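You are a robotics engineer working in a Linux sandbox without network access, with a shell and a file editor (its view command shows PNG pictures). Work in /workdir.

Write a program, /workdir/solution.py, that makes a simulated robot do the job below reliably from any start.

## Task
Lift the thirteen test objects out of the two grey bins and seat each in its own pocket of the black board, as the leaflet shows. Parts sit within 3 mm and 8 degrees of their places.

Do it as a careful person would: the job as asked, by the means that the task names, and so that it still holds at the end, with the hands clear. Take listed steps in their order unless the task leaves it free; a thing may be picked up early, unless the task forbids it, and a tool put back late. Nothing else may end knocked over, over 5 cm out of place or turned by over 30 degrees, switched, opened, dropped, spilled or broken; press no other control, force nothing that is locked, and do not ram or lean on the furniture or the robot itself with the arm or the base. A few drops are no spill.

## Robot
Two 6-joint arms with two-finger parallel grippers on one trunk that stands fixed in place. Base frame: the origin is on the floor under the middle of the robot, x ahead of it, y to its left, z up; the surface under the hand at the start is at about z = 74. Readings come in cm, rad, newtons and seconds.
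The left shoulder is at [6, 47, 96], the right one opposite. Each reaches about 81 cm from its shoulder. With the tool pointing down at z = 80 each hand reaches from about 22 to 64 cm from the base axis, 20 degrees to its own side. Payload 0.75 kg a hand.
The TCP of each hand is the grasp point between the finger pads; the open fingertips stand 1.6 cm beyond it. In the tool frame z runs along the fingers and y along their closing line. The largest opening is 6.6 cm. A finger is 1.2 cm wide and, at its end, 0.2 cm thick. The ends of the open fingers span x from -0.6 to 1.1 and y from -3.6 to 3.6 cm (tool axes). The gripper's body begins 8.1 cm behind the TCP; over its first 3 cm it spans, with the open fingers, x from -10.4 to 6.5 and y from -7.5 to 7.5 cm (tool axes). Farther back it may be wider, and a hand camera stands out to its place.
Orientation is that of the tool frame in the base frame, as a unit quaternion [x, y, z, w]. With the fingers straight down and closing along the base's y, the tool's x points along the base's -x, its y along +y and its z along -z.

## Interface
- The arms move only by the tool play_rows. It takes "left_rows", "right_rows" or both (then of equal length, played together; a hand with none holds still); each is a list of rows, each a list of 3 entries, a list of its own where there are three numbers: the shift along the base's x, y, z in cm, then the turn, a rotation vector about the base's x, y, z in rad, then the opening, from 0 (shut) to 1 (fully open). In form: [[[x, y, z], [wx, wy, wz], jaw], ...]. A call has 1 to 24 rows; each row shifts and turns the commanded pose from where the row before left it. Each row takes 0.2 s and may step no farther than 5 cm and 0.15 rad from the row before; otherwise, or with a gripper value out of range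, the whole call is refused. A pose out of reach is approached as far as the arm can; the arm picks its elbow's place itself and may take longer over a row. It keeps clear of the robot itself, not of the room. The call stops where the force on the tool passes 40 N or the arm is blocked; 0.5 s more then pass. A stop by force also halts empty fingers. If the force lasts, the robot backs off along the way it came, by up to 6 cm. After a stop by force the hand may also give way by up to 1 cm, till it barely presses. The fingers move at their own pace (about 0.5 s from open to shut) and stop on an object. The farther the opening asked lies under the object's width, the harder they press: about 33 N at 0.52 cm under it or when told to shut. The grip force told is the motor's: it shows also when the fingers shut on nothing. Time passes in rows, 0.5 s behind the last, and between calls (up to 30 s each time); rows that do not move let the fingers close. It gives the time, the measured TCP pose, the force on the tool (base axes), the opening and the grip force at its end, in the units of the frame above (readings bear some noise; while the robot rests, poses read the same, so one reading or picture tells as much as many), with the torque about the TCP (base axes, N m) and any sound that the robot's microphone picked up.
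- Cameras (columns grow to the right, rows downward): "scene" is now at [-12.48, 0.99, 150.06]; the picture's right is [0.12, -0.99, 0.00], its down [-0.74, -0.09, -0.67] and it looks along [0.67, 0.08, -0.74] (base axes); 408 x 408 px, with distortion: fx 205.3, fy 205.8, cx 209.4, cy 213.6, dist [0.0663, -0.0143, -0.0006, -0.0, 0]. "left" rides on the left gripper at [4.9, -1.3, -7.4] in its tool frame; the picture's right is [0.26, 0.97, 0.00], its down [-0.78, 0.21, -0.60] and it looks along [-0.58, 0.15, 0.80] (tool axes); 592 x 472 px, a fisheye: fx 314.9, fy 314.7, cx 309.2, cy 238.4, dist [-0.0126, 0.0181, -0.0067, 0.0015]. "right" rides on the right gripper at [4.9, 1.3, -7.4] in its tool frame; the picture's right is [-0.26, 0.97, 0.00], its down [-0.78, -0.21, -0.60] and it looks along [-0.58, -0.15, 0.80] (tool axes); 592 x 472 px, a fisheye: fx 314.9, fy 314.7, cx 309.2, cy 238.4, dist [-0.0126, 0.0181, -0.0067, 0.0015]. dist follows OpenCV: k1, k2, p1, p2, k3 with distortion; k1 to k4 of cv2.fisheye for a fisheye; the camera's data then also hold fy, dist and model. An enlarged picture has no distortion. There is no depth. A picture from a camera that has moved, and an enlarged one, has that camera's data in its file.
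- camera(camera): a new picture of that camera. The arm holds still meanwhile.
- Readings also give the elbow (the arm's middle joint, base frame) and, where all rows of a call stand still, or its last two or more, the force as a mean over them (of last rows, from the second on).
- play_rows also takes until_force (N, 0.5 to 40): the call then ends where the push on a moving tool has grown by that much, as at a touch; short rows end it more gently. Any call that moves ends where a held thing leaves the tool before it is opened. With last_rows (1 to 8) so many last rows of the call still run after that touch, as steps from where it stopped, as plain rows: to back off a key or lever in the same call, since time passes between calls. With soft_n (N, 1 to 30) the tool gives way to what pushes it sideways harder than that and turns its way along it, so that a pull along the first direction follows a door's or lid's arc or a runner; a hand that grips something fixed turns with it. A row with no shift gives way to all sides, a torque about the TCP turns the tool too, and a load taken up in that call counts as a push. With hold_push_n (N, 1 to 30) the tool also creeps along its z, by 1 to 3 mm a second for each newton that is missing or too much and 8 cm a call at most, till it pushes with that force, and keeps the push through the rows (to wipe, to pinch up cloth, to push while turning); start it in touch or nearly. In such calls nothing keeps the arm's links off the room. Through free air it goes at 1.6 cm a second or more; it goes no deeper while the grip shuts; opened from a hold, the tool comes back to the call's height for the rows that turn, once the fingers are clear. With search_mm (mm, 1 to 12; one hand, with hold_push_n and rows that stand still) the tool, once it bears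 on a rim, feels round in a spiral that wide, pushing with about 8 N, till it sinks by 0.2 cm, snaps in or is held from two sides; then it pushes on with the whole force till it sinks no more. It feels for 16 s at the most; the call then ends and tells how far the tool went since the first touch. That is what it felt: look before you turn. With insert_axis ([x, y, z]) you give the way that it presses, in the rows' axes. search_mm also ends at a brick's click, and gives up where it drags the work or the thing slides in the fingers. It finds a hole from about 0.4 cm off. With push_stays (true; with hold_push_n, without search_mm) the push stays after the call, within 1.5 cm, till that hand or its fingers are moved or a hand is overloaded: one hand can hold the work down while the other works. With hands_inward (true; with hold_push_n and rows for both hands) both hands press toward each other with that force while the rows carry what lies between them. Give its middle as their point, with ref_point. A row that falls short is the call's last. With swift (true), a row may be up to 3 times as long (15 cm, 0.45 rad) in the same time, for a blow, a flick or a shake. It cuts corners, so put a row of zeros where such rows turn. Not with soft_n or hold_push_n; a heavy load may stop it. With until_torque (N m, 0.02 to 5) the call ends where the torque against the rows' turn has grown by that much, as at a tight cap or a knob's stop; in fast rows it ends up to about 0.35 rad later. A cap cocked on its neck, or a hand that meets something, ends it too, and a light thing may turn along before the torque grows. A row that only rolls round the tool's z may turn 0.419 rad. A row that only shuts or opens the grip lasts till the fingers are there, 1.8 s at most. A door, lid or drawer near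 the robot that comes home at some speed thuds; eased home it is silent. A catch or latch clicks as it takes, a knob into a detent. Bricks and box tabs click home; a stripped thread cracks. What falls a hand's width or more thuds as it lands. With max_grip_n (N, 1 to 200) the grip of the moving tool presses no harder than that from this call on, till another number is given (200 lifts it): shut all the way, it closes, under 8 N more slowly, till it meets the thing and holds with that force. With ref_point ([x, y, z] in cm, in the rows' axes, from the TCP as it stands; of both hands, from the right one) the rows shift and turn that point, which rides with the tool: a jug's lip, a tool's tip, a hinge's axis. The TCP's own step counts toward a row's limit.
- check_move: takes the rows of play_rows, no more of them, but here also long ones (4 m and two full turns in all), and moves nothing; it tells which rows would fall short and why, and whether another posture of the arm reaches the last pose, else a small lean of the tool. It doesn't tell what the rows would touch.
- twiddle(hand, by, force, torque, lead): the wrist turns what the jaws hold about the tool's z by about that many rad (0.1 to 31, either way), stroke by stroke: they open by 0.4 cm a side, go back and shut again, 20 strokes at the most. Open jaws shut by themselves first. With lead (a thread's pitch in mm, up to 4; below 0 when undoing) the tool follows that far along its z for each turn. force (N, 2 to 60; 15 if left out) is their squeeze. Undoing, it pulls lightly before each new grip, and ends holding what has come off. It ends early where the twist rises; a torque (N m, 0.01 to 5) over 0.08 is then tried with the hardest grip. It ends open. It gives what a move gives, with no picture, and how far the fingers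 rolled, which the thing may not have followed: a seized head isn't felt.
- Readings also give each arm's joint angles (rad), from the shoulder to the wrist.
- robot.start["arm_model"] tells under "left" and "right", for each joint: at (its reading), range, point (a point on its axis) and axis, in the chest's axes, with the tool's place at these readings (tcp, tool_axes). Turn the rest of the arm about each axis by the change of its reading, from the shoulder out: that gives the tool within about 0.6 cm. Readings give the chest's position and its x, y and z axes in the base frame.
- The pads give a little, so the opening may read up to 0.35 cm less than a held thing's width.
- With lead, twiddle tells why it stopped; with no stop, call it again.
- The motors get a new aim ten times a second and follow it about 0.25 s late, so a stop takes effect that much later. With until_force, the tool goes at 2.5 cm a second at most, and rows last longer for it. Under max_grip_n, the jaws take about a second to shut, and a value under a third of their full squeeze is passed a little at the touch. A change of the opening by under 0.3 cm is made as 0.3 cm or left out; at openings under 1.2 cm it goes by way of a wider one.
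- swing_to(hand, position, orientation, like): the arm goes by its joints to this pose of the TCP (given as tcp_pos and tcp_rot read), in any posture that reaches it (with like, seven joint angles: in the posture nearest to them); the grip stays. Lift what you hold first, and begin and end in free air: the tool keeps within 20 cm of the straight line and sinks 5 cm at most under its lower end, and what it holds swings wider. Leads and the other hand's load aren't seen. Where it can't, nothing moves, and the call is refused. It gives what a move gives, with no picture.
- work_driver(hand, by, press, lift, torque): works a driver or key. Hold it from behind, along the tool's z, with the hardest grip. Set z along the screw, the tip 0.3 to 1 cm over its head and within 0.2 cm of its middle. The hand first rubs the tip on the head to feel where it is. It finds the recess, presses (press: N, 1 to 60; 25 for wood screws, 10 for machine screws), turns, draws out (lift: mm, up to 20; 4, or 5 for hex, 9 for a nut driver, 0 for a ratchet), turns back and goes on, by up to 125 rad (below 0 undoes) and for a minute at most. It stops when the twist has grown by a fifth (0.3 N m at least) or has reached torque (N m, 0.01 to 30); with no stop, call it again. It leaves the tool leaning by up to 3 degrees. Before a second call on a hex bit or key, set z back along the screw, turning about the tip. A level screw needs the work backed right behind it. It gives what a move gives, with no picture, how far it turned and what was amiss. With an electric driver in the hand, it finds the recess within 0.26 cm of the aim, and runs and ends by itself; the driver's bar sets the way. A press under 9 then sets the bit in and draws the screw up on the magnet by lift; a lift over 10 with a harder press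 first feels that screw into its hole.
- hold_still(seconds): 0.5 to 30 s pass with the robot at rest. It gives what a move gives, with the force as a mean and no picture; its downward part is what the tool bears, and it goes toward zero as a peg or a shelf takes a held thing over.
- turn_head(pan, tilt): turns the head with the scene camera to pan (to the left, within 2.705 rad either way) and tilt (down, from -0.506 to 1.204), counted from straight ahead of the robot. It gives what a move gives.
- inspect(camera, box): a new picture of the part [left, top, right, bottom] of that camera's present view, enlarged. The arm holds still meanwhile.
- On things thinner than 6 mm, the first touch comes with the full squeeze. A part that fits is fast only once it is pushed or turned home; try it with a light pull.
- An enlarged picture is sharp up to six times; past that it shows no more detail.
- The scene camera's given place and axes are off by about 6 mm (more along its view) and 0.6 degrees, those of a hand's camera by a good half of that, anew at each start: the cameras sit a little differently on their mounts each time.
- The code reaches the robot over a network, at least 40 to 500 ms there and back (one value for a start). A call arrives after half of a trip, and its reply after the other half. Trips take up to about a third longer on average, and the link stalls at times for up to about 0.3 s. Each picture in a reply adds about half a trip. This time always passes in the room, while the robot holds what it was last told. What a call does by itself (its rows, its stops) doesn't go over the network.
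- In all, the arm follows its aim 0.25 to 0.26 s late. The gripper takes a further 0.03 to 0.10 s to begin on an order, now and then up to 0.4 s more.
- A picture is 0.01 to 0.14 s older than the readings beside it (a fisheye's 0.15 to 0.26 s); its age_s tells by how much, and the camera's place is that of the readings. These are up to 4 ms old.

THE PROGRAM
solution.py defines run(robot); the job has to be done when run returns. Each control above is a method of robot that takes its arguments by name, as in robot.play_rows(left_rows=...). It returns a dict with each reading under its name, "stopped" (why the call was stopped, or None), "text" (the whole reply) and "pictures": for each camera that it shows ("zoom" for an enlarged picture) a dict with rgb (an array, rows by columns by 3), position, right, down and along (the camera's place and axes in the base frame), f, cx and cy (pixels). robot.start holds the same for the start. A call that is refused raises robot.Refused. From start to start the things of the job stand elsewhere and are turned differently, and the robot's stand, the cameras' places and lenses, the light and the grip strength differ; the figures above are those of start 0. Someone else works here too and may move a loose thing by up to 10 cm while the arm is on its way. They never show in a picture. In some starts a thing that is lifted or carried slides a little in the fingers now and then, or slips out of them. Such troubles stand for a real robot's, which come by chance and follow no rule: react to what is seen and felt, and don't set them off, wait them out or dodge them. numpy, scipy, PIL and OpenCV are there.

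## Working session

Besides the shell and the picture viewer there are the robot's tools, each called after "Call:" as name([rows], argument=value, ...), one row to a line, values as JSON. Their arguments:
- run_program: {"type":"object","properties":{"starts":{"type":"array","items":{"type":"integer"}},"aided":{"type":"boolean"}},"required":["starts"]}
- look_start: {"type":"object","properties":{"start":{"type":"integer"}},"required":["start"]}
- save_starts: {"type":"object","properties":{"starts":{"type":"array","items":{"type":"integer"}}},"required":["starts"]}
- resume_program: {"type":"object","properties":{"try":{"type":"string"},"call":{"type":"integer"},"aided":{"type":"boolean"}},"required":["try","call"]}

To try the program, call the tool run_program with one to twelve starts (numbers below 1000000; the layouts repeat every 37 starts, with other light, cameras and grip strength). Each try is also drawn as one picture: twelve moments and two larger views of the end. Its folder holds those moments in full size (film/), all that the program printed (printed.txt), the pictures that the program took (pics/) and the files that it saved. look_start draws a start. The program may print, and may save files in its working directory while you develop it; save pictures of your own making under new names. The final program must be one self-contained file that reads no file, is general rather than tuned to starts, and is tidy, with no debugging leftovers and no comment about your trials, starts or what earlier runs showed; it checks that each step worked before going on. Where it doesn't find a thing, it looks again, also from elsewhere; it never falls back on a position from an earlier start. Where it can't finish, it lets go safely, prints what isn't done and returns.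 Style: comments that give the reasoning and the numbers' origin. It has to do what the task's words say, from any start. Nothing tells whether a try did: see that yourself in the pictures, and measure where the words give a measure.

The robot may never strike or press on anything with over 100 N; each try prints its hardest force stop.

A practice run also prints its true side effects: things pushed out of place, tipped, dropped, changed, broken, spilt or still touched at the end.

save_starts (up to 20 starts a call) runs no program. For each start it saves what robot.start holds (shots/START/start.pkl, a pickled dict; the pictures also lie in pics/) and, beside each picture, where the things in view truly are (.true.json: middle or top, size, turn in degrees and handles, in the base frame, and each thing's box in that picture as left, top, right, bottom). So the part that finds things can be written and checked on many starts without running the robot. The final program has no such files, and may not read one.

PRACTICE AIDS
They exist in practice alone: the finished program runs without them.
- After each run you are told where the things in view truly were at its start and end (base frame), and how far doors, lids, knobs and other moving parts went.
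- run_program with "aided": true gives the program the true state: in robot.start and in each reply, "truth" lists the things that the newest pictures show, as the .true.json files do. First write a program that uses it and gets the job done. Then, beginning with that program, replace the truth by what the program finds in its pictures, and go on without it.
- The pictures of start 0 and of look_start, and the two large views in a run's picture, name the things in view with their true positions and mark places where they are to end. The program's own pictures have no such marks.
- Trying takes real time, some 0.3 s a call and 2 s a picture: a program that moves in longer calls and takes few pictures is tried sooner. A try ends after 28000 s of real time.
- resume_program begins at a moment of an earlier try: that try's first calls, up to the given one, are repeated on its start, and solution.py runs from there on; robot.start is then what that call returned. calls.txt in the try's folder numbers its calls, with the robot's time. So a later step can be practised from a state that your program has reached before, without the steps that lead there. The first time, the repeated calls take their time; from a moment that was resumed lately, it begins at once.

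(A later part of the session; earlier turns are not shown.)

View /workdir/dev/a.png

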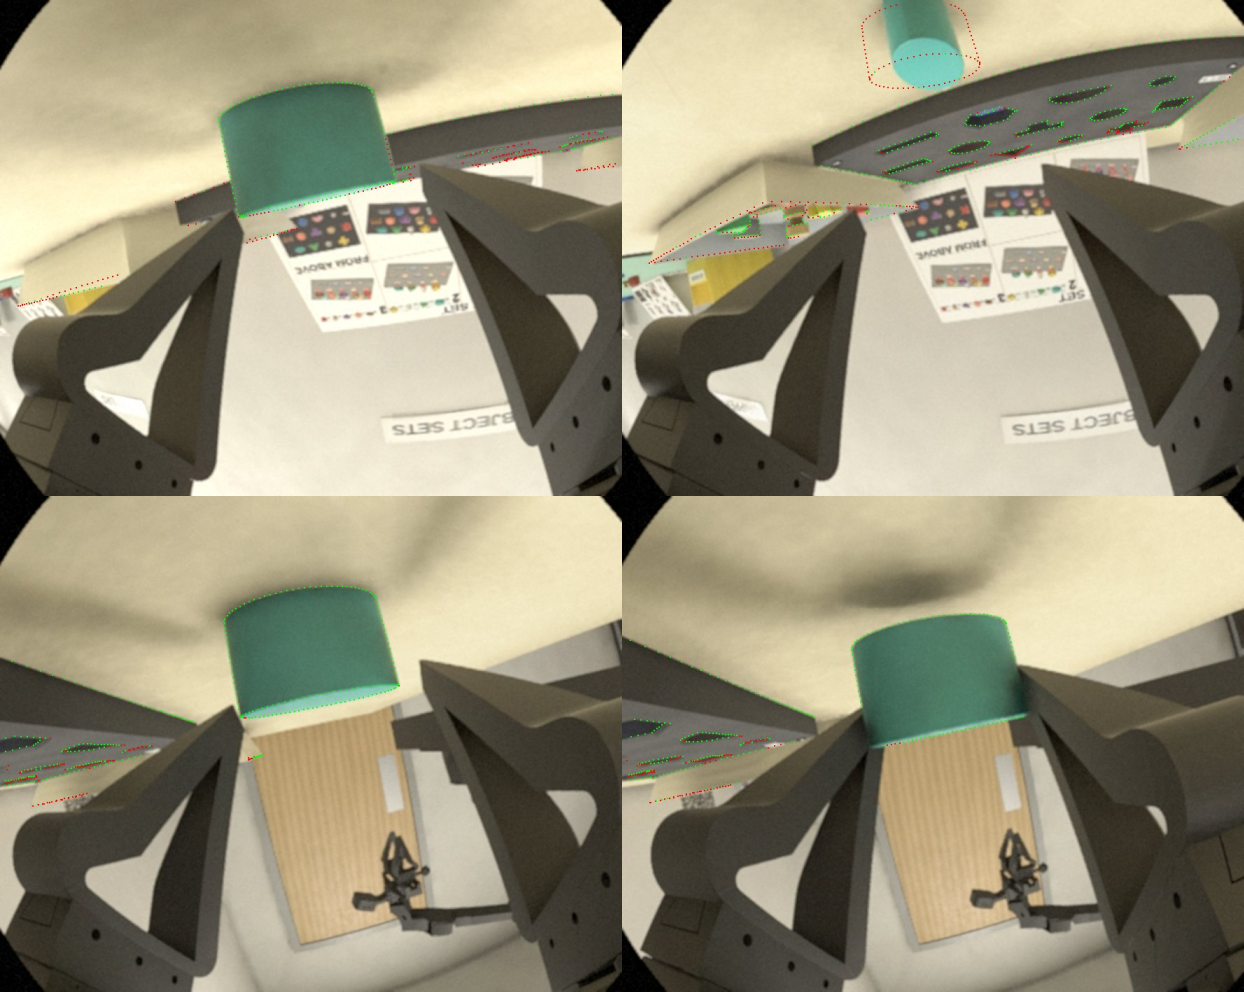

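```bash
cd /workdir && ls && ls dev src && cat build.sh && wc -l src/*
```

```text
build.sh
dev
pics
runs
shots
solution.py
src
start0
dev:
__pycache__
a.png
b.png
b1.py
b2.py
base.py
bins0.pkl
board0.pkl
c1.py
c2.py
c3.py
c4.py
c5.py
c6.py
f1.py
f2.py
finger.pkl
fr1.py
fr2.py
fr3.py
fr4.py
hooks.py
ins.py
k1.py
k2.py
lib0.py
m1.py
m2.py
m3.py
m4.py
mv.py
objviews.pkl
ov.py
pl1.py
pl2.py
pl3.py
rights.png
s1.py
s2.py
s3.py
s4.py
s5.py
s6.py
sc.pkl
scene0.pkl
scenes.png
sm.py
sol.py
sol_022.py
solution_013.py
src_ctx5
v1.py
v2.py
v3.py
v4.py
v5.py
v6.py
v7.py
vl.py

src:
__pycache__
p1_geometry.py
p2_models.py
p3_vision.py
p4_arm.py
p5_plan.py
p6_workplace.py
p7_job.py
#!/bin/bash
# build.sh -> dev/sol.py (library); build.sh final -> solution.py ; build.sh dev -> solution.py with logging
cd /workdir
python - "$1" <<'PY'
import glob,sys
text="\n\n\n".join(open(f).read().strip("\n") for f in sorted(glob.glob('src/p[0-9]_*.py')))+"\n"
open('dev/sol.py','w').write(text)
if sys.argv[1]=='final': open('solution.py','w').write(text)
if sys.argv[1]=='dev': open('solution.py','w').write(text+"\n\n"+open('dev/hooks.py').read())
PY
      0 src/__pycache__
    179 src/p1_geometry.py
    399 src/p2_models.py
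    319 src/p3_vision.py
    249 src/p4_arm.py
    169 src/p5_plan.py
    237 src/p6_workplace.py
    414 src/p7_job.py
   1966 totalwc: src/__pycache__: Is a directory
```

```bash
cd /workdir && cat src/p1_geometry.py src/p2_models.py
```

```text
"""Seats the thirteen test objects in the pockets of the black board, row by row as the leaflet shows.

A hand can be a centimetre and several degrees from where it is read, and a pocket leaves under a
millimetre of play, so all is done by sight. The scene camera finds the board, the bins and the parts.
After each move near a part or a pocket, the hand's own camera tells where the hand truly is and how
the part lies in the fingers, and the next move is worked out from that. A part counts as seated only
once a picture shows it so; whatever has been moved, has slid or has slipped out is sought and taken anew.
"""

import copy
import itertools

import cv2
import numpy as np
from scipy.linalg import block_diag
from scipy.spatial import ConvexHull
from scipy.spatial.transform import Rotation

# ----------------------------------------------------------------------------------------------
# Geometry. Lengths are in cm, poses are 4 x 4 matrices.
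# ----------------------------------------------------------------------------------------------

UP = np.array([0.0, 0.0, 1.0])
DEG = np.pi / 180


def unit(v):
    return v / np.maximum(np.linalg.norm(v, axis=-1, keepdims=True), 1e-12)


def turn(rotvec):
    return Rotation.from_rotvec(rotvec).as_matrix()


def about(axis, angle):
    """The turn about x, y or z, given as 0, 1 or 2."""
    return turn(np.multiply.outer(angle, np.eye(3)[axis]))


def pose(R=np.eye(3), t=(0, 0, 0)):
    """One pose or a stack of them, as with the functions below."""
    T = np.zeros(np.broadcast_shapes(np.shape(R)[:-2], np.shape(t)[:-1]) + (4, 4))
    T[..., :3, :3], T[..., :3, 3], T[..., 3, 3] = R, t, 1
    return T


def flat_pose(x, y, z, yaw):
    return pose(about(2, yaw), (x, y, z))


def inverse(T):
    return np.linalg.inv(T)


def moved(T, points):
    return points @ T[..., :3, :3].swapaxes(-1, -2) + (T[:3, 3] if T.ndim == 2 else T[:, None, :3, 3])


def shifted(T, shift):
    return pose(T[..., :3, :3], T[..., :3, 3] + shift)


def nudged(T, step):
    """T shifted by step[:3] and turned about its own origin by the rotation vector step[3:]."""
    return pose(turn(step[..., 3:]) @ T[..., :3, :3], T[..., :3, 3] + step[..., :3])


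def gap(T, base):
    """The step for which nudged(base, step) is T."""
    rotation = Rotation.from_matrix(T[..., :3, :3] @ base[..., :3, :3].swapaxes(-1, -2))
    return np.concatenate([T[..., :3, 3] - base[..., :3, 3], rotation.as_rotvec()], -1)


def carried(T, lever):
    """Maps a small step in T's own axes to the step, in outer axes, of a point `lever` away from T."""
    M = np.zeros(np.shape(lever)[:-1] + (6, 6))
    M[..., :3, :3] = M[..., 3:, 3:] = T[..., :3, :3]
    M[..., :3, 3:] = np.cross(T[..., :3, :3], np.asarray(lever)[..., None], axis=-2)
    return M


def length(v):
    return np.linalg.norm(v, axis=-1)


def ring(a, b=None, n=48, span=2 * np.pi):
    """n points round a circle, or an ellipse with the half axes a and b, or an arc of one."""
    angle = np.linspace(0, span, n, endpoint=span < 6)
    return np.c_[a * np.cos(angle), (a if b is None else b) * np.sin(angle)]


def rectangle(w, h, y=0.0):
    return np.array([[w, h], [-w, h], [-w, -h], [w, -h]]) / 2 + [0, y]


def at_height(outline, z):
    return np.c_[outline, np.full(len(outline), z)]


def side_normals(outline):
    """Outward normals of the sides of an anticlockwise outline; side i starts at corner i."""
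    along = unit(np.roll(outline, -1, 0) - outline)
    return np.c_[along[:, 1], -along[:, 0]]


def grown(outline, by):
    """The outline with each of its sides moved outward."""
    after = side_normals(outline)
    before = np.roll(after, 1, 0)
    return outline + by * (after + before) / (1 + (after * before).sum(1))[:, None]


def inside(outline, points):
    """Which points lie within an outline: a ray from them crosses it an odd number of times."""
    a, b = outline, np.roll(outline, -1, 0)
    x, y = points[:, :1], points[:, 1:2]
    crosses = (a[:, 1] > y) != (b[:, 1] > y)
    slope = (b[:, 0] - a[:, 0]) / np.where(a[:, 1] == b[:, 1], 1, b[:, 1] - a[:, 1])
    return (crosses & (x < a[:, 0] + (y - a[:, 1]) * slope)).sum(1) % 2 == 1


def along_lines(starts, ends, step):
    """Points about `step` apart on straight lines, their directions and the line each is on."""
    total = np.r_[0, np.cumsum(length(ends - starts))]
    count = max(int(total[-1] / step), 1)
    s = (np.arange(count) + 0.5) * total[-1] / count
    line = np.searchsorted(total, s) - 1
    direction = unit(ends - starts)[line]
    return starts[line] + direction * (s - total[line])[:, None], direction, line


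def along_loop(outline, z, step):
    corners = at_height(outline, z)
    return along_lines(corners, np.roll(corners, -1, 0), step)


class Convex:
    """A convex lump, kept as its face planes: it hides things and is kept clear of."""

    def __init__(self, corners, planes=None):
        self.corners = np.asarray(corners, float)
        if planes is None:
            hull = ConvexHull(self.corners)
            self.corners = self.corners[hull.vertices]
            planes = np.unique(hull.equations.round(5), axis=0)
        self.planes = planes
        self.centre = (self.corners.min(0) + self.corners.max(0)) / 2
        self.radius = np.linalg.norm(self.corners - self.centre, axis=1).max()

    def at(self, T):
        normals = self.planes[:, :3] @ T[:3, :3].T
        return Convex(moved(T, self.corners), np.c_[normals, self.planes[:, 3] - normals @ T[:3, 3]])

    def distance(self, points):
        """Distance to the farthest face plane: exact beside a face, too small beside an edge."""
        return (points @ self.planes[:, :3].T + self.planes[:, 3]).max(-1)

    def hides(self, eye, points, margin):
        """Which lines of sight from eye to points pass through the lump grown by margin."""
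        sight, to_centre = points - eye, self.centre - eye
        share = np.clip(sight @ to_centre / (sight * sight).sum(1), 0, 1)
        near = np.linalg.norm(sight * share[:, None] - to_centre, axis=1) < self.radius + max(margin, 0) * 2
        if near.any():
            height = self.planes[:, :3] @ eye + self.planes[:, 3] - margin
            rate = sight[near] @ self.planes[:, :3].T
            meet = -height / np.where(np.abs(rate) < 1e-9, 1e-9, rate)
            enter = np.where(rate < 0, meet, 0).max(1)
            leave = np.where(rate >= 0, meet, 1).min(1)
            near[near] = enter < np.minimum(leave, 1)
        return near


def hidden(lumps, eye, points, margin):
    result = np.zeros(len(points), bool)
    for lump in lumps:
        result |= lump.hides(eye, points, margin)
    return result


# ----------------------------------------------------------------------------------------------
# The kit. Its dimensions and colours are measured from enlarged pictures, by fitting these models.
# Only shapes are given here: where anything stands is always taken from the present pictures.
# ----------------------------------------------------------------------------------------------

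TABLE_Z = 74.0  # from the task's description
BEVEL = 0.05  # the parts' edges are broken by this much, which shrinks their outlines

# An edge sample carries a key: the way log(RGB) changes from outside to inside. As a difference
# of logarithms it doesn't depend on exposure or colour cast. The zero key takes any change.
ANY, DARKER, LIGHTER = np.zeros(3), -np.ones(3) / 3 ** 0.5, np.ones(3) / 3 ** 0.5


def chroma(rgb):
    """A colour without its brightness."""
    logs = np.log(np.asarray(rgb, np.float32) + 12)  # 12 keeps the grain of black from growing
    return logs - logs.mean(-1, keepdims=True)


def edge_samples(eye, points, directions, outward, keys, keep=True):
    """Rows of point, direction and key; the direction is such that direction x sight is outward."""
    sign = np.sign((np.cross(directions, points - eye) * outward).sum(1, keepdims=True) + 1e-12)
    rows = np.c_[points, directions * sign, np.broadcast_to(keys, points.shape)]
    return rows[np.broadcast_to(keep, len(rows))]


class Model:
    """Something that can be fitted to a picture: it has `lumps`, and `edges(eye, step)` gives its edge samples."""

    CLARITY = 1.0  # how much of its outline shows, compared with that of a coloured block


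class Solid(Model):
    """A test object, in a frame at half its height with z up as it sits in its pocket.

    downs: the directions that can point down when it lies on something flat.
    pinches: (closing axis, middle of the two contacts, width, cost) of the ways to grip it. Parallel
    flats cost nothing; the cost grows with how easily the solid could twist or slip from the pinch.
    """

    axial = False  # looks the same at any turn about z

    def __init__(self, name, rgb, outline, height, lumps, downs, pinches):
        self.name, self.outline, self.height, self.lumps = name, outline, height, lumps
        self.chroma = chroma(rgb)
        self.coloured = np.linalg.norm(self.chroma) > 0.2  # the grey and white parts have under 0.1
        self.key = unit(self.chroma) if self.coloured else ANY
        self.hull = Convex(np.vstack([lump.corners for lump in lumps]))
        self.downs = [-UP] + [unit(np.array(d, float)) for d in downs]
        self.pinches = [(unit(np.array(a, float)), np.array(m, float), w, c) for a, m, w, c in pinches]
        self.twins = self.find_twins()
        spins = about(2, np.arange(0, 360, 10) * DEG) if self.axial else [np.eye(3)]
        self.turns = pose(np.array([spin @ twin for twin in self.twins for spin in spins]))

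    def find_twins(self):
        """The turns after which the solid looks the same."""
        spins = [turn(UP * a) for a in np.arange(0, 360, 30) * DEG]
        tips = [turn(np.array(v) * 90 * DEG) for v in
                ((0, 0, 0), (2, 0, 0), (1, 0, 0), (-1, 0, 0), (0, 1, 0), (0, -1, 0))]
        corners = self.hull.corners
        return [R for R in (s @ t for t in tips for s in spins[:1 if self.axial else None])
                if np.abs(self.hull.distance(corners @ R.T)).max() < 0.03]

    def like(self, T, other):
        """Of the poses that look the same as T, the one least turned from `other`."""
        options = [T[:3, :3] @ twin for twin in self.twins]
        if self.axial:
            spins = [R.T @ other[:3, :3] for R in options]
            options = [R @ turn(UP * np.arctan2(s[1, 0] - s[0, 1], s[0, 0] + s[1, 1]))
                       for R, s in zip(options, spins)]
        return pose(max(options, key=lambda R: np.trace(R.T @ other[:3, :3])), T[:3, 3])

    def resting(self, down, x, y, floor, yaw):
        """The pose on a level floor with the direction `down` pointing down."""
        tip = Rotation.align_vectors([-UP], [down])[0].as_matrix()
        return pose(turn(UP * yaw) @ tip, (x, y, floor + (self.hull.corners @ down).max()))

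    def slants(self):
        """Downward directions about 20 degrees apart that all look different, for a solid that lies askew."""
        z, spiral = np.linspace(-1, 1, 400), np.arange(400) * 2.4  # the golden angle spreads them evenly
        kept = []
        for down in np.c_[np.sqrt(1 - z * z) * np.cos(spiral), np.sqrt(1 - z * z) * np.sin(spiral), z]:
            if all((self.turns[:, :3, :3] @ down @ other).max() < np.cos(18 * DEG) for other in kept):
                kept.append(down)
        return kept

    def yaws(self, down, step):
        """The turns about the vertical that give different looks, about `step` apart."""
        if self.axial and abs(down[2]) > 0.9:
            return np.zeros(1)
        order = sum(twin @ down @ down > 0.99 for twin in self.twins)
        order = len(self.twins) if self.axial else order
        return np.linspace(0, 2 * np.pi / order, int(np.ceil(2 * np.pi / order / step)), endpoint=False)

    def edges(self, eye, step):
        """Samples `step` apart of the edges that show from `eye`, less those that the solid itself hides."""
        rows = self.raw_edges(eye, step)
        if len(self.lumps) > 1:
            rows = rows[~hidden(self.lumps, eye, rows[:, :3], -0.08)]
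            # An outline seen against the solid itself shows no change of colour.
            beside = rows[:, :3] + 0.15 * unit(np.cross(rows[:, 3:6], rows[:, :3] - eye))
            rows[hidden(self.lumps, eye, beside + 8 * unit(beside - eye), 0), 6:] = ANY
        return rows

    def creases(self, eye, points, directions, a, b, sharp=True):
        """Samples of the visible edges between faces with the normals a and b."""
        facing_a, facing_b = ((unit(eye - points) * normal).sum(1) for normal in (a, b))
        rim = (facing_a > 0) != (facing_b > 0)
        # A broken edge shows as an outline where its bevel meets the face that is seen more steeply.
        flatter = np.where((np.abs(facing_a) < np.abs(facing_b))[:, None], a, b)
        inward = -unit(a + b - flatter * ((a + b) * flatter).sum(1, keepdims=True))
        points = points + BEVEL * inward * (rim & sharp)[:, None]
        # A crease beside a face that is seen within 3 degrees of edgewise merges with the outline.
        return edge_samples(eye, points, directions, a + b, self.key * rim[:, None],
                            rim | (sharp & (np.minimum(facing_a, facing_b) > 0.05)))


class Prism(Solid):
    """An outline drawn up to a height; one that isn't convex comes with its convex pieces."""

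    def __init__(self, name, rgb, outline, height, downs, pinches, pieces=None):
        lumps = [Convex(np.vstack([at_height(p, height / 2), at_height(p, -height / 2)]))
                 for p in pieces or [outline[::1 + len(outline) // 24]]]
        super().__init__(name, rgb, outline, height, lumps, downs, pinches)

    def raw_edges(self, eye, step):
        sides, half = at_height(side_normals(self.outline), 0), self.height / 2
        rows = []
        for end in (1, -1):
            points, directions, side = along_loop(self.outline, end * half, step)
            rows.append(self.creases(eye, points, directions, sides[side], np.tile(end * UP, (len(side), 1))))
        before = np.roll(sides, 1, 0)
        sharp = (sides * before).sum(1) < 0.9
        sight = eye - at_height(self.outline, 0)
        shown = sharp | (((sight * sides).sum(1) > 0) != ((sight * before).sum(1) > 0))
        if shown.any():
            corners = self.outline[shown]
            points, directions, i = along_lines(at_height(corners, -half), at_height(corners, half), step)
            rows.append(self.creases(eye, points, directions, sides[shown][i], before[shown][i], sharp[shown][i]))
        return np.vstack(rows)


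class Turned(Solid):
    """A lathe-turned solid. Its profile runs from foot to top as (radius, height above the foot).

    It is convex between the profile's points `cuts`; the rings at the points `creased` show as lines."""

    axial = True
    CLARITY = 0.8  # rounded sides of a dull colour shade off into what is behind them

    def __init__(self, name, rgb, profile, cuts, creased, pinches):
        height = profile[-1][1]
        self.profile, self.creased = np.array(profile, float) - [0, height / 2], creased
        lumps = [Convex(np.vstack([at_height(ring(r, n=16), z) for r, z in self.profile[a:b + 1]]))
                 for a, b in zip([0] + cuts, cuts + [len(profile)])]
        super().__init__(name, rgb, ring(self.profile[:, 0].max()), height, lumps, [(1, 0, 0)], pinches)

    def raw_edges(self, eye, step):
        slopes = np.vstack([[0, -1], side_normals(self.profile)[:-1], [0, 1]])
        rows = []

        def swept(radial, z, angle):
            return np.c_[radial * np.cos(angle), radial * np.sin(angle), z + 0 * angle]

        for i, ((r, z), a, b) in enumerate(zip(self.profile, slopes[:-1], slopes[1:])):
            angle = np.linspace(0, 2 * np.pi, int(2 * np.pi * r / step) + 1, endpoint=False)
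            points, sight = swept(r, z, angle), eye - swept(r, z, angle)
            na, nb = swept(*a, angle), swept(*b, angle)
            sees_a, sees_b = (sight * na).sum(1) > 0, (sight * nb).sum(1) > 0
            rim = (sees_a != sees_b) & (a[0] * b[1] - a[1] * b[0] > 0)
            rows.append(edge_samples(eye, points, swept(1, 0, angle + np.pi / 2), na + nb, self.key * rim[:, None],
                                     rim | (sees_a & sees_b & (i in self.creased))))
        # The sides' outlines lie where the surface's normal is square to the line of sight.
        points, along, i = along_lines(at_height(self.profile[:-1], 0), at_height(self.profile[1:], 0), step)
        r, z, nr, nz = points[:, 0], points[:, 1], slopes[i + 1, 0], slopes[i + 1, 1]
        cosine = (r - nz * (eye[2] - z) / np.maximum(nr, 1e-6)) / max(np.hypot(eye[0], eye[1]), 1e-6)
        for side in (1, -1):
            angle = np.arctan2(eye[1], eye[0]) + side * np.arccos(np.clip(cosine, -1, 1))
            rows.append(edge_samples(eye, swept(r, z, angle), swept(along[:, 0], along[:, 1], angle),
                                     swept(nr, nz, angle), self.key, np.abs(cosine) < 1))
        return np.vstack(rows)


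class Ball(Solid):
    """Any turn of a ball is its twin, so its one pinch serves from every side."""

    axial = True

    def __init__(self, name, rgb, radius):
        self.radius = radius
        shell = np.vstack([at_height(ring(radius * np.cos(a), n=12), radius * np.sin(a))
                           for a in np.linspace(-88, 88, 9) * DEG])
        super().__init__(name, rgb, ring(radius), 2 * radius, [Convex(shell)], [],
                         [((0, 1, 0), (0, 0, 0), 2 * radius, 0)])
        self.turns = pose(np.array([about(2, spin * DEG) @ about(1, tip * DEG)
                                    for spin in range(0, 360, 10) for tip in range(-60, 61, 5)]))

    def like(self, T, other):
        return pose(other[:3, :3], T[:3, 3])

    def raw_edges(self, eye, step):
        share = self.radius / np.linalg.norm(eye)
        across = np.linalg.svd(eye[None])[2][1:]
        outward = ring(1, n=int(2 * np.pi * self.radius / step)) @ across
        points = eye * share ** 2 + outward * self.radius * np.sqrt(1 - share ** 2)
        return edge_samples(eye, points, np.cross(unit(eye), outward), outward, self.key)


def block_pinches(height, *ways):
    """Pinches across an upright block at (angle, x, y, width, cost).

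    The pads take it 2.3 cm above its foot, which keeps the fingertips off the board as it is
    seated, or at half height, which suits a block that has to be stood up again, or just under
    its top, which gains a little reach."""
    return [((np.cos(a * DEG), np.sin(a * DEG), 0), (x, y, z), w, cost + extra)
            for a, x, y, w, cost in ways for z, extra in ((2.3 - height / 2, 0), (0, 1), (height / 2 - 0.45, 5))]


def cuboid(name, rgb, width, depth, height):
    downs = [(1, 0, 0), (0, 1, 0)] if width != depth else []
    pinches = block_pinches(height, (0, 0, 0, width, 0.3 * (width > depth)), (90, 0, 0, depth, 0))
    return Prism(name, rgb, rectangle(width, depth), height, downs, pinches + [(UP, (0, 0, 0), height, 0)])


def make_solids():
    quarter = np.array([[2.2, -0.8], [2.2, 0.8], [0.8, 0.8]])
    cross = np.vstack([quarter @ turn(UP * k * np.pi / 2)[:2, :2].T for k in range(4)])
    tee = np.array([[2.2, -0.8], [2.2, 0.8], [-2.2, 0.8], [-2.2, -0.8],
                    [-0.8, -0.8], [-0.8, -2.4], [0.8, -2.4], [0.8, -0.8]])
    triangle = ring(2.6, n=3) @ turn(UP * np.pi / 2)[:2, :2].T
    half_round = ring(2.3, n=17, span=np.pi) - [0, 1.0]
    return [
        Prism("oval block", (68, 150, 147), ring(2.4, 1.4), 3.0, [(0, 1, 0)],
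              block_pinches(3.0, (90, 0, 0, 2.8, 0), (0, 0, 0, 4.8, 1), (70, 0, 0, 3.1, 2.5), (20, 0, 0, 4.6, 3),
                            (55, 0, 0, 3.5, 4)) + [(UP, (0, 0, 0), 3.0, 0)]),
        Prism("triangle block", (78, 145, 95), triangle, 3.2, [(0, -1, 0)],
              block_pinches(3.2, (90, 0, 0.65, 3.9, 0))
              + [(UP, (0, 0, 0), 3.2, 0), ((1, 0, 0), (0, -0.2, 0), 4.0, 25)]),
        Turned("small skittle", (190, 187, 180),
               [(1.25, 0), (1.35, 0.1), (1.35, 3.0), (1.15, 3.7), (0.62, 4.45), (0.62, 4.8),
                (0.9, 5.3), (0.88, 5.85), (0.55, 6.4)], [4, 5], [4, 5, 8],
               [((0, 1, 0), (0, 0, -0.8), 2.7, 0), ((0, 1, 0), (0, 0, 2.3), 1.8, 5)]),
        Prism("cross block", (195, 163, 60), cross, 3.2, [(1, 0, 0), (1, 1, 0)],
              block_pinches(3.2, (0, 0, 0, 4.4, 0), (45, 0.7, -0.7, 4.24, 4)) + [(UP, (0, 0, 0), 3.2, 0)],
              [rectangle(4.4, 1.6), rectangle(1.6, 4.4)]),
        cuboid("test bar", (130, 90, 68), 4.8, 2.1, 3.0),
        Ball("wooden ball", (205, 117, 95), 2.1),
        Prism("t-shaped block", (114, 82, 140), tee, 3.2, [(0, 1, 0), (0, -1, 0), (1, 0, 0), (1.6, -1.4, 0)],
              block_pinches(3.2, (0, 0, 0, 4.4, 0), (90, 0, -0.8, 3.2, 0)) + [(UP, (0, -0.3, 0), 3.2, 0)],
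              [rectangle(4.4, 1.6), rectangle(1.6, 3.2, -0.8)]),
        Turned("wooden spool", (180, 146, 107),
               [(1.58, 0), (1.7, 0.12), (1.7, 1.4), (1.0, 1.7), (1.0, 2.7), (1.7, 3.0), (1.7, 4.28), (1.58, 4.4)],
               [3, 4], [1, 2, 5, 6], [((0, 1, 0), (0, 0, 1.5), 3.4, 0), (UP, (0, 0, 0), 4.4, 0)]),
        cuboid("test cube", (175, 69, 63), 3.2, 3.2, 3.2),
        cuboid("rubber slab", (103, 104, 112), 5.0, 1.4, 2.8),
        Prism("hexagon block", (69, 100, 160), ring(2.0, n=6), 3.4, [(0, 1, 0)],
              block_pinches(3.4, (90, 0, 0, 3.46, 0), (0, 0, 0, 4.0, 2)) + [(UP, (0, 0, 0), 3.4, 0)]),
        Prism("half-round block", (200, 135, 148), half_round, 3.2, [(0, -1, 0), (0, 1, 0)],
              block_pinches(3.2, (90, 0, 0.15, 2.3, 0), (0, 0, -0.4, 4.5, 3)) + [(UP, (0, 0, 0), 3.2, 0)]),
        Turned("steel cylinder", (118, 122, 125), [(0.88, 0), (1.0, 0.12), (1.0, 4.68), (0.88, 4.8)], [], [1, 2],
               [((0, 1, 0), (0, 0, 1.0), 2.0, 0), ((0, 1, 0), (0, 0, 0), 2.0, 0.5)]),
    ]


SOLIDS = make_solids()  # in the leaflet's order: far row, middle row, near row, each from the right


class Board(Model):
    """The black board, in a frame in the middle of its top: x to the robot's right, y away from it."""

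    name = "board"
    TOP_Z = TABLE_Z + 1.8
    DEPTH, PLAY, CHAMFER, PITCH = 1.17, 0.075, 0.15, 7.0  # of the pockets

    def __init__(self):
        self.outline = rectangle(35, 21)
        self.lumps = [Convex(np.vstack([at_height(self.outline, z) for z in (0, TABLE_Z - self.TOP_Z)]))]
        # What hides the foot of a part in its pocket.
        self.rim = Convex(np.vstack([at_height(self.outline, z) for z in (-0.25, -2)]))
        places = [(x * self.PITCH, y * self.PITCH) for y, count in ((1, 4), (0, 5), (-1, 4))
                  for x in (count - 1) / 2 - np.arange(count)]
        self.places = dict(zip(SOLIDS, np.array(places)))
        # The ball's pocket is narrower than the ball, which only dips into it.
        self.pockets = {s: grown(s.outline, -0.1 if isinstance(s, Ball) else self.PLAY) + place
                        for s, place in self.places.items()}
        self.filled = set()  # the solids whose pockets no longer show

    def seat(self, solid):
        return pose(t=(*self.places[solid], solid.height / 2 - self.DEPTH))

    def edges(self, eye, step):
        """The board's outline and its empty pockets, whose floors have their parts' colours."""

        def seen_through(opening, z, p):
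            return inside(opening, p + (eye - p) * ((z - p[:, 2]) / (eye[2] - p[:, 2]))[:, None])

        points, directions, side = along_loop(self.outline, 0, 2 * step)
        outward = at_height(side_normals(self.outline)[side], 0)
        points[((eye - points) * outward).sum(1) > 0, 2] = TABLE_Z - self.TOP_Z  # a near side shows its foot
        rows = [edge_samples(eye, points, directions, outward, DARKER)]
        for solid, wall in self.pockets.items():
            if solid in self.filled:
                continue
            floor_key = solid.key if solid.coloured else LIGHTER
            mouth, normals = grown(wall, self.CHAMFER), at_height(side_normals(wall), 0)
            for outline, z in ((mouth, 0), (wall, -self.CHAMFER), (wall, -self.DEPTH)):
                points, directions, side = along_loop(outline, z, step)
                lean = ((eye - points) * normals[side]).sum(1) / (eye[2] - z)
                # Over the near rim the coloured floor shows, or else the dark far wall.
                over_floor = seen_through(wall, -self.DEPTH, points)
                keys = np.where(((lean > 0) & over_floor | (z == -self.DEPTH))[:, None], floor_key, DARKER)
                if z == 0:  # seen flatter than 45 degrees, the chamfer hides itself
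                    keep = lean > 1
                elif z == -self.CHAMFER:
                    keep = seen_through(mouth, 0, points) & (np.abs(lean) > 0.1)
                else:
                    keep = seen_through(mouth, 0, points) & seen_through(wall, -self.CHAMFER, points) & (lean < -0.1)
                rows.append(edge_samples(eye, points, directions, normals[side], keys, keep))
        return np.vstack(rows)


class Bin(Model):
    """A grey bin with sloping walls, in a frame in the middle of its floor, with the board's axes."""

    name = "bin"
    FLOOR_Z, DEPTH, WALL = TABLE_Z + 0.4, 4.02, 0.28
    OFFSET = 33.5  # from the board's middle to that of a bin which stands 2 cm beside it

    def __init__(self):
        self.floor, self.rim = rectangle(23.86, 24.84), rectangle(27.96, 28.9)
        loops = [at_height(self.floor, 0), at_height(grown(self.floor, 0.1), TABLE_Z - self.FLOOR_Z),
                 at_height(self.rim, self.DEPTH), at_height(grown(self.rim, -self.WALL), self.DEPTH)]
        self.lumps = [Convex(np.vstack([loop[[i - 1, i]] for loop in loops])) for i in range(4)]

    def edges(self, eye, step):
        # The rim stands out by its colour, which is cooler than the table's and than that of its outer walls.
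        points, directions, side = along_loop(self.rim, self.DEPTH, 1.5 * step)
        outward = at_height(side_normals(self.rim)[side], 0)
        return edge_samples(eye, points, directions, outward, unit(np.array([-0.5, -0.3, 0.8])))


class Gripper(Model):
    """The hand in the tool frame. A finger is a wedge whose tip is 1 cm wide and 0.17 cm thick."""

    name = "fingers"
    FULL, TIP_Z = 6.6, 1.72
    PAD = np.array([0.3, 0, 1.0])  # the point between the pads that is put on a pinch
    # Cuts across a finger: z, the span in x, and the span outward from the pad.
    CUTS = np.array([(TIP_Z, -0.17, 0.83, 0.0, 0.17), (-3.6, -2.0, 1.9, 0.49, 2.5), (-4.6, -2.7, 2.65, 0.58, 2.75),
                     (-5.4, -2.7, 2.65, 0.65, 2.75), (-6.0, -2.0, 2.0, 0.7, 2.75), (-7.6, -2.0, 2.0, 0.7, 2.75)])

    def __init__(self, side):
        self.width = self.FULL
        self.finger = self.corners(self.CUTS)
        self.pieces = [(sign, Convex(self.finger[a:b].reshape(-1, 3) * [1, sign, 1]))
                       for sign in (1, -1) for a, b in ((0, 2), (1, 6))]
        # The rail, the hand camera, the bracket on the other side, and the motor up to the wrist.
        y0, y1 = -1.3 * side - 1.3, -1.3 * side + 1.3
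        self.body = np.vstack([self.skin(self.corners(cuts), 1.2) for cuts in (
            [(-7.3, -2.6, 2.6, -7.5, 7.5), (-10, -2.6, 2.6, -7.5, 7.5)],
            [(-6.0, 3.9, 4.6, y0, y1), (-7.3, 3.2, 6.5, y0, y1), (-10, 3.2, 6.5, y0, y1)],
            [(-8.6, -11.2, -3, -2.5, 2.5), (-13.5, -11.2, -3, -2.5, 2.5)])]
            + [self.skin(self.corners([(-13, -3.5, 3.5, -3.5, 3.5), (-23, -3.5, 3.5, -3.5, 3.5)]), 5)])
        self.finger_skin = np.vstack([self.skin(self.finger[:2], 0.5), self.skin(self.finger[1:], 1.0)])

    @staticmethod
    def corners(cuts):
        return np.array([[(x0, y0, z), (x1, y0, z), (x1, y1, z), (x0, y1, z)] for z, x0, x1, y0, y1 in cuts])

    @staticmethod
    def skin(cuts, step):
        """Points about `step` apart round a stack of four-cornered cuts."""
        points = []
        for a, b in zip(cuts[:-1], cuts[1:]):
            for share in np.linspace(0, 1, int(abs(b[0, 2] - a[0, 2]) / step) + 2):
                loop = a + (b - a) * share
                points += [loop, along_lines(loop, np.roll(loop, -1, 0), 1.6 * step)[0]]
        return np.vstack(points)

    def points(self, width):
        """Points round the hand, for one opening or a stack of them."""
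        finger = self.finger_skin + np.multiply.outer(width, [[0, 0.5, 0]])
        body = np.broadcast_to(self.body, np.shape(width) + self.body.shape)
        return np.concatenate([finger, finger * [1, -1, 1], body], -2)

    @property
    def lumps(self):
        return [piece.at(pose(t=(0, sign * self.width / 2, 0))) for sign, piece in self.pieces]

    def edges(self, eye, step):
        """The three lines that outline each open finger's end in the hand camera."""
        tip, root = self.finger[0], self.finger[1]
        points, directions, line = along_lines(np.array([tip[2], tip[1], tip[0]]),
                                               np.array([tip[2] + 0.65 * (root[2] - tip[2]), tip[0], root[0]]), step)
        outward = np.array([(1, 1, 0), (0, -1, 1), (-1, -1, 0)])[line]
        return np.vstack([edge_samples(eye, (points + [0, self.width / 2, 0]) * mirror, directions * mirror,
                                       outward * mirror, DARKER) for mirror in ([1, 1, 1], [1, -1, 1])])
```

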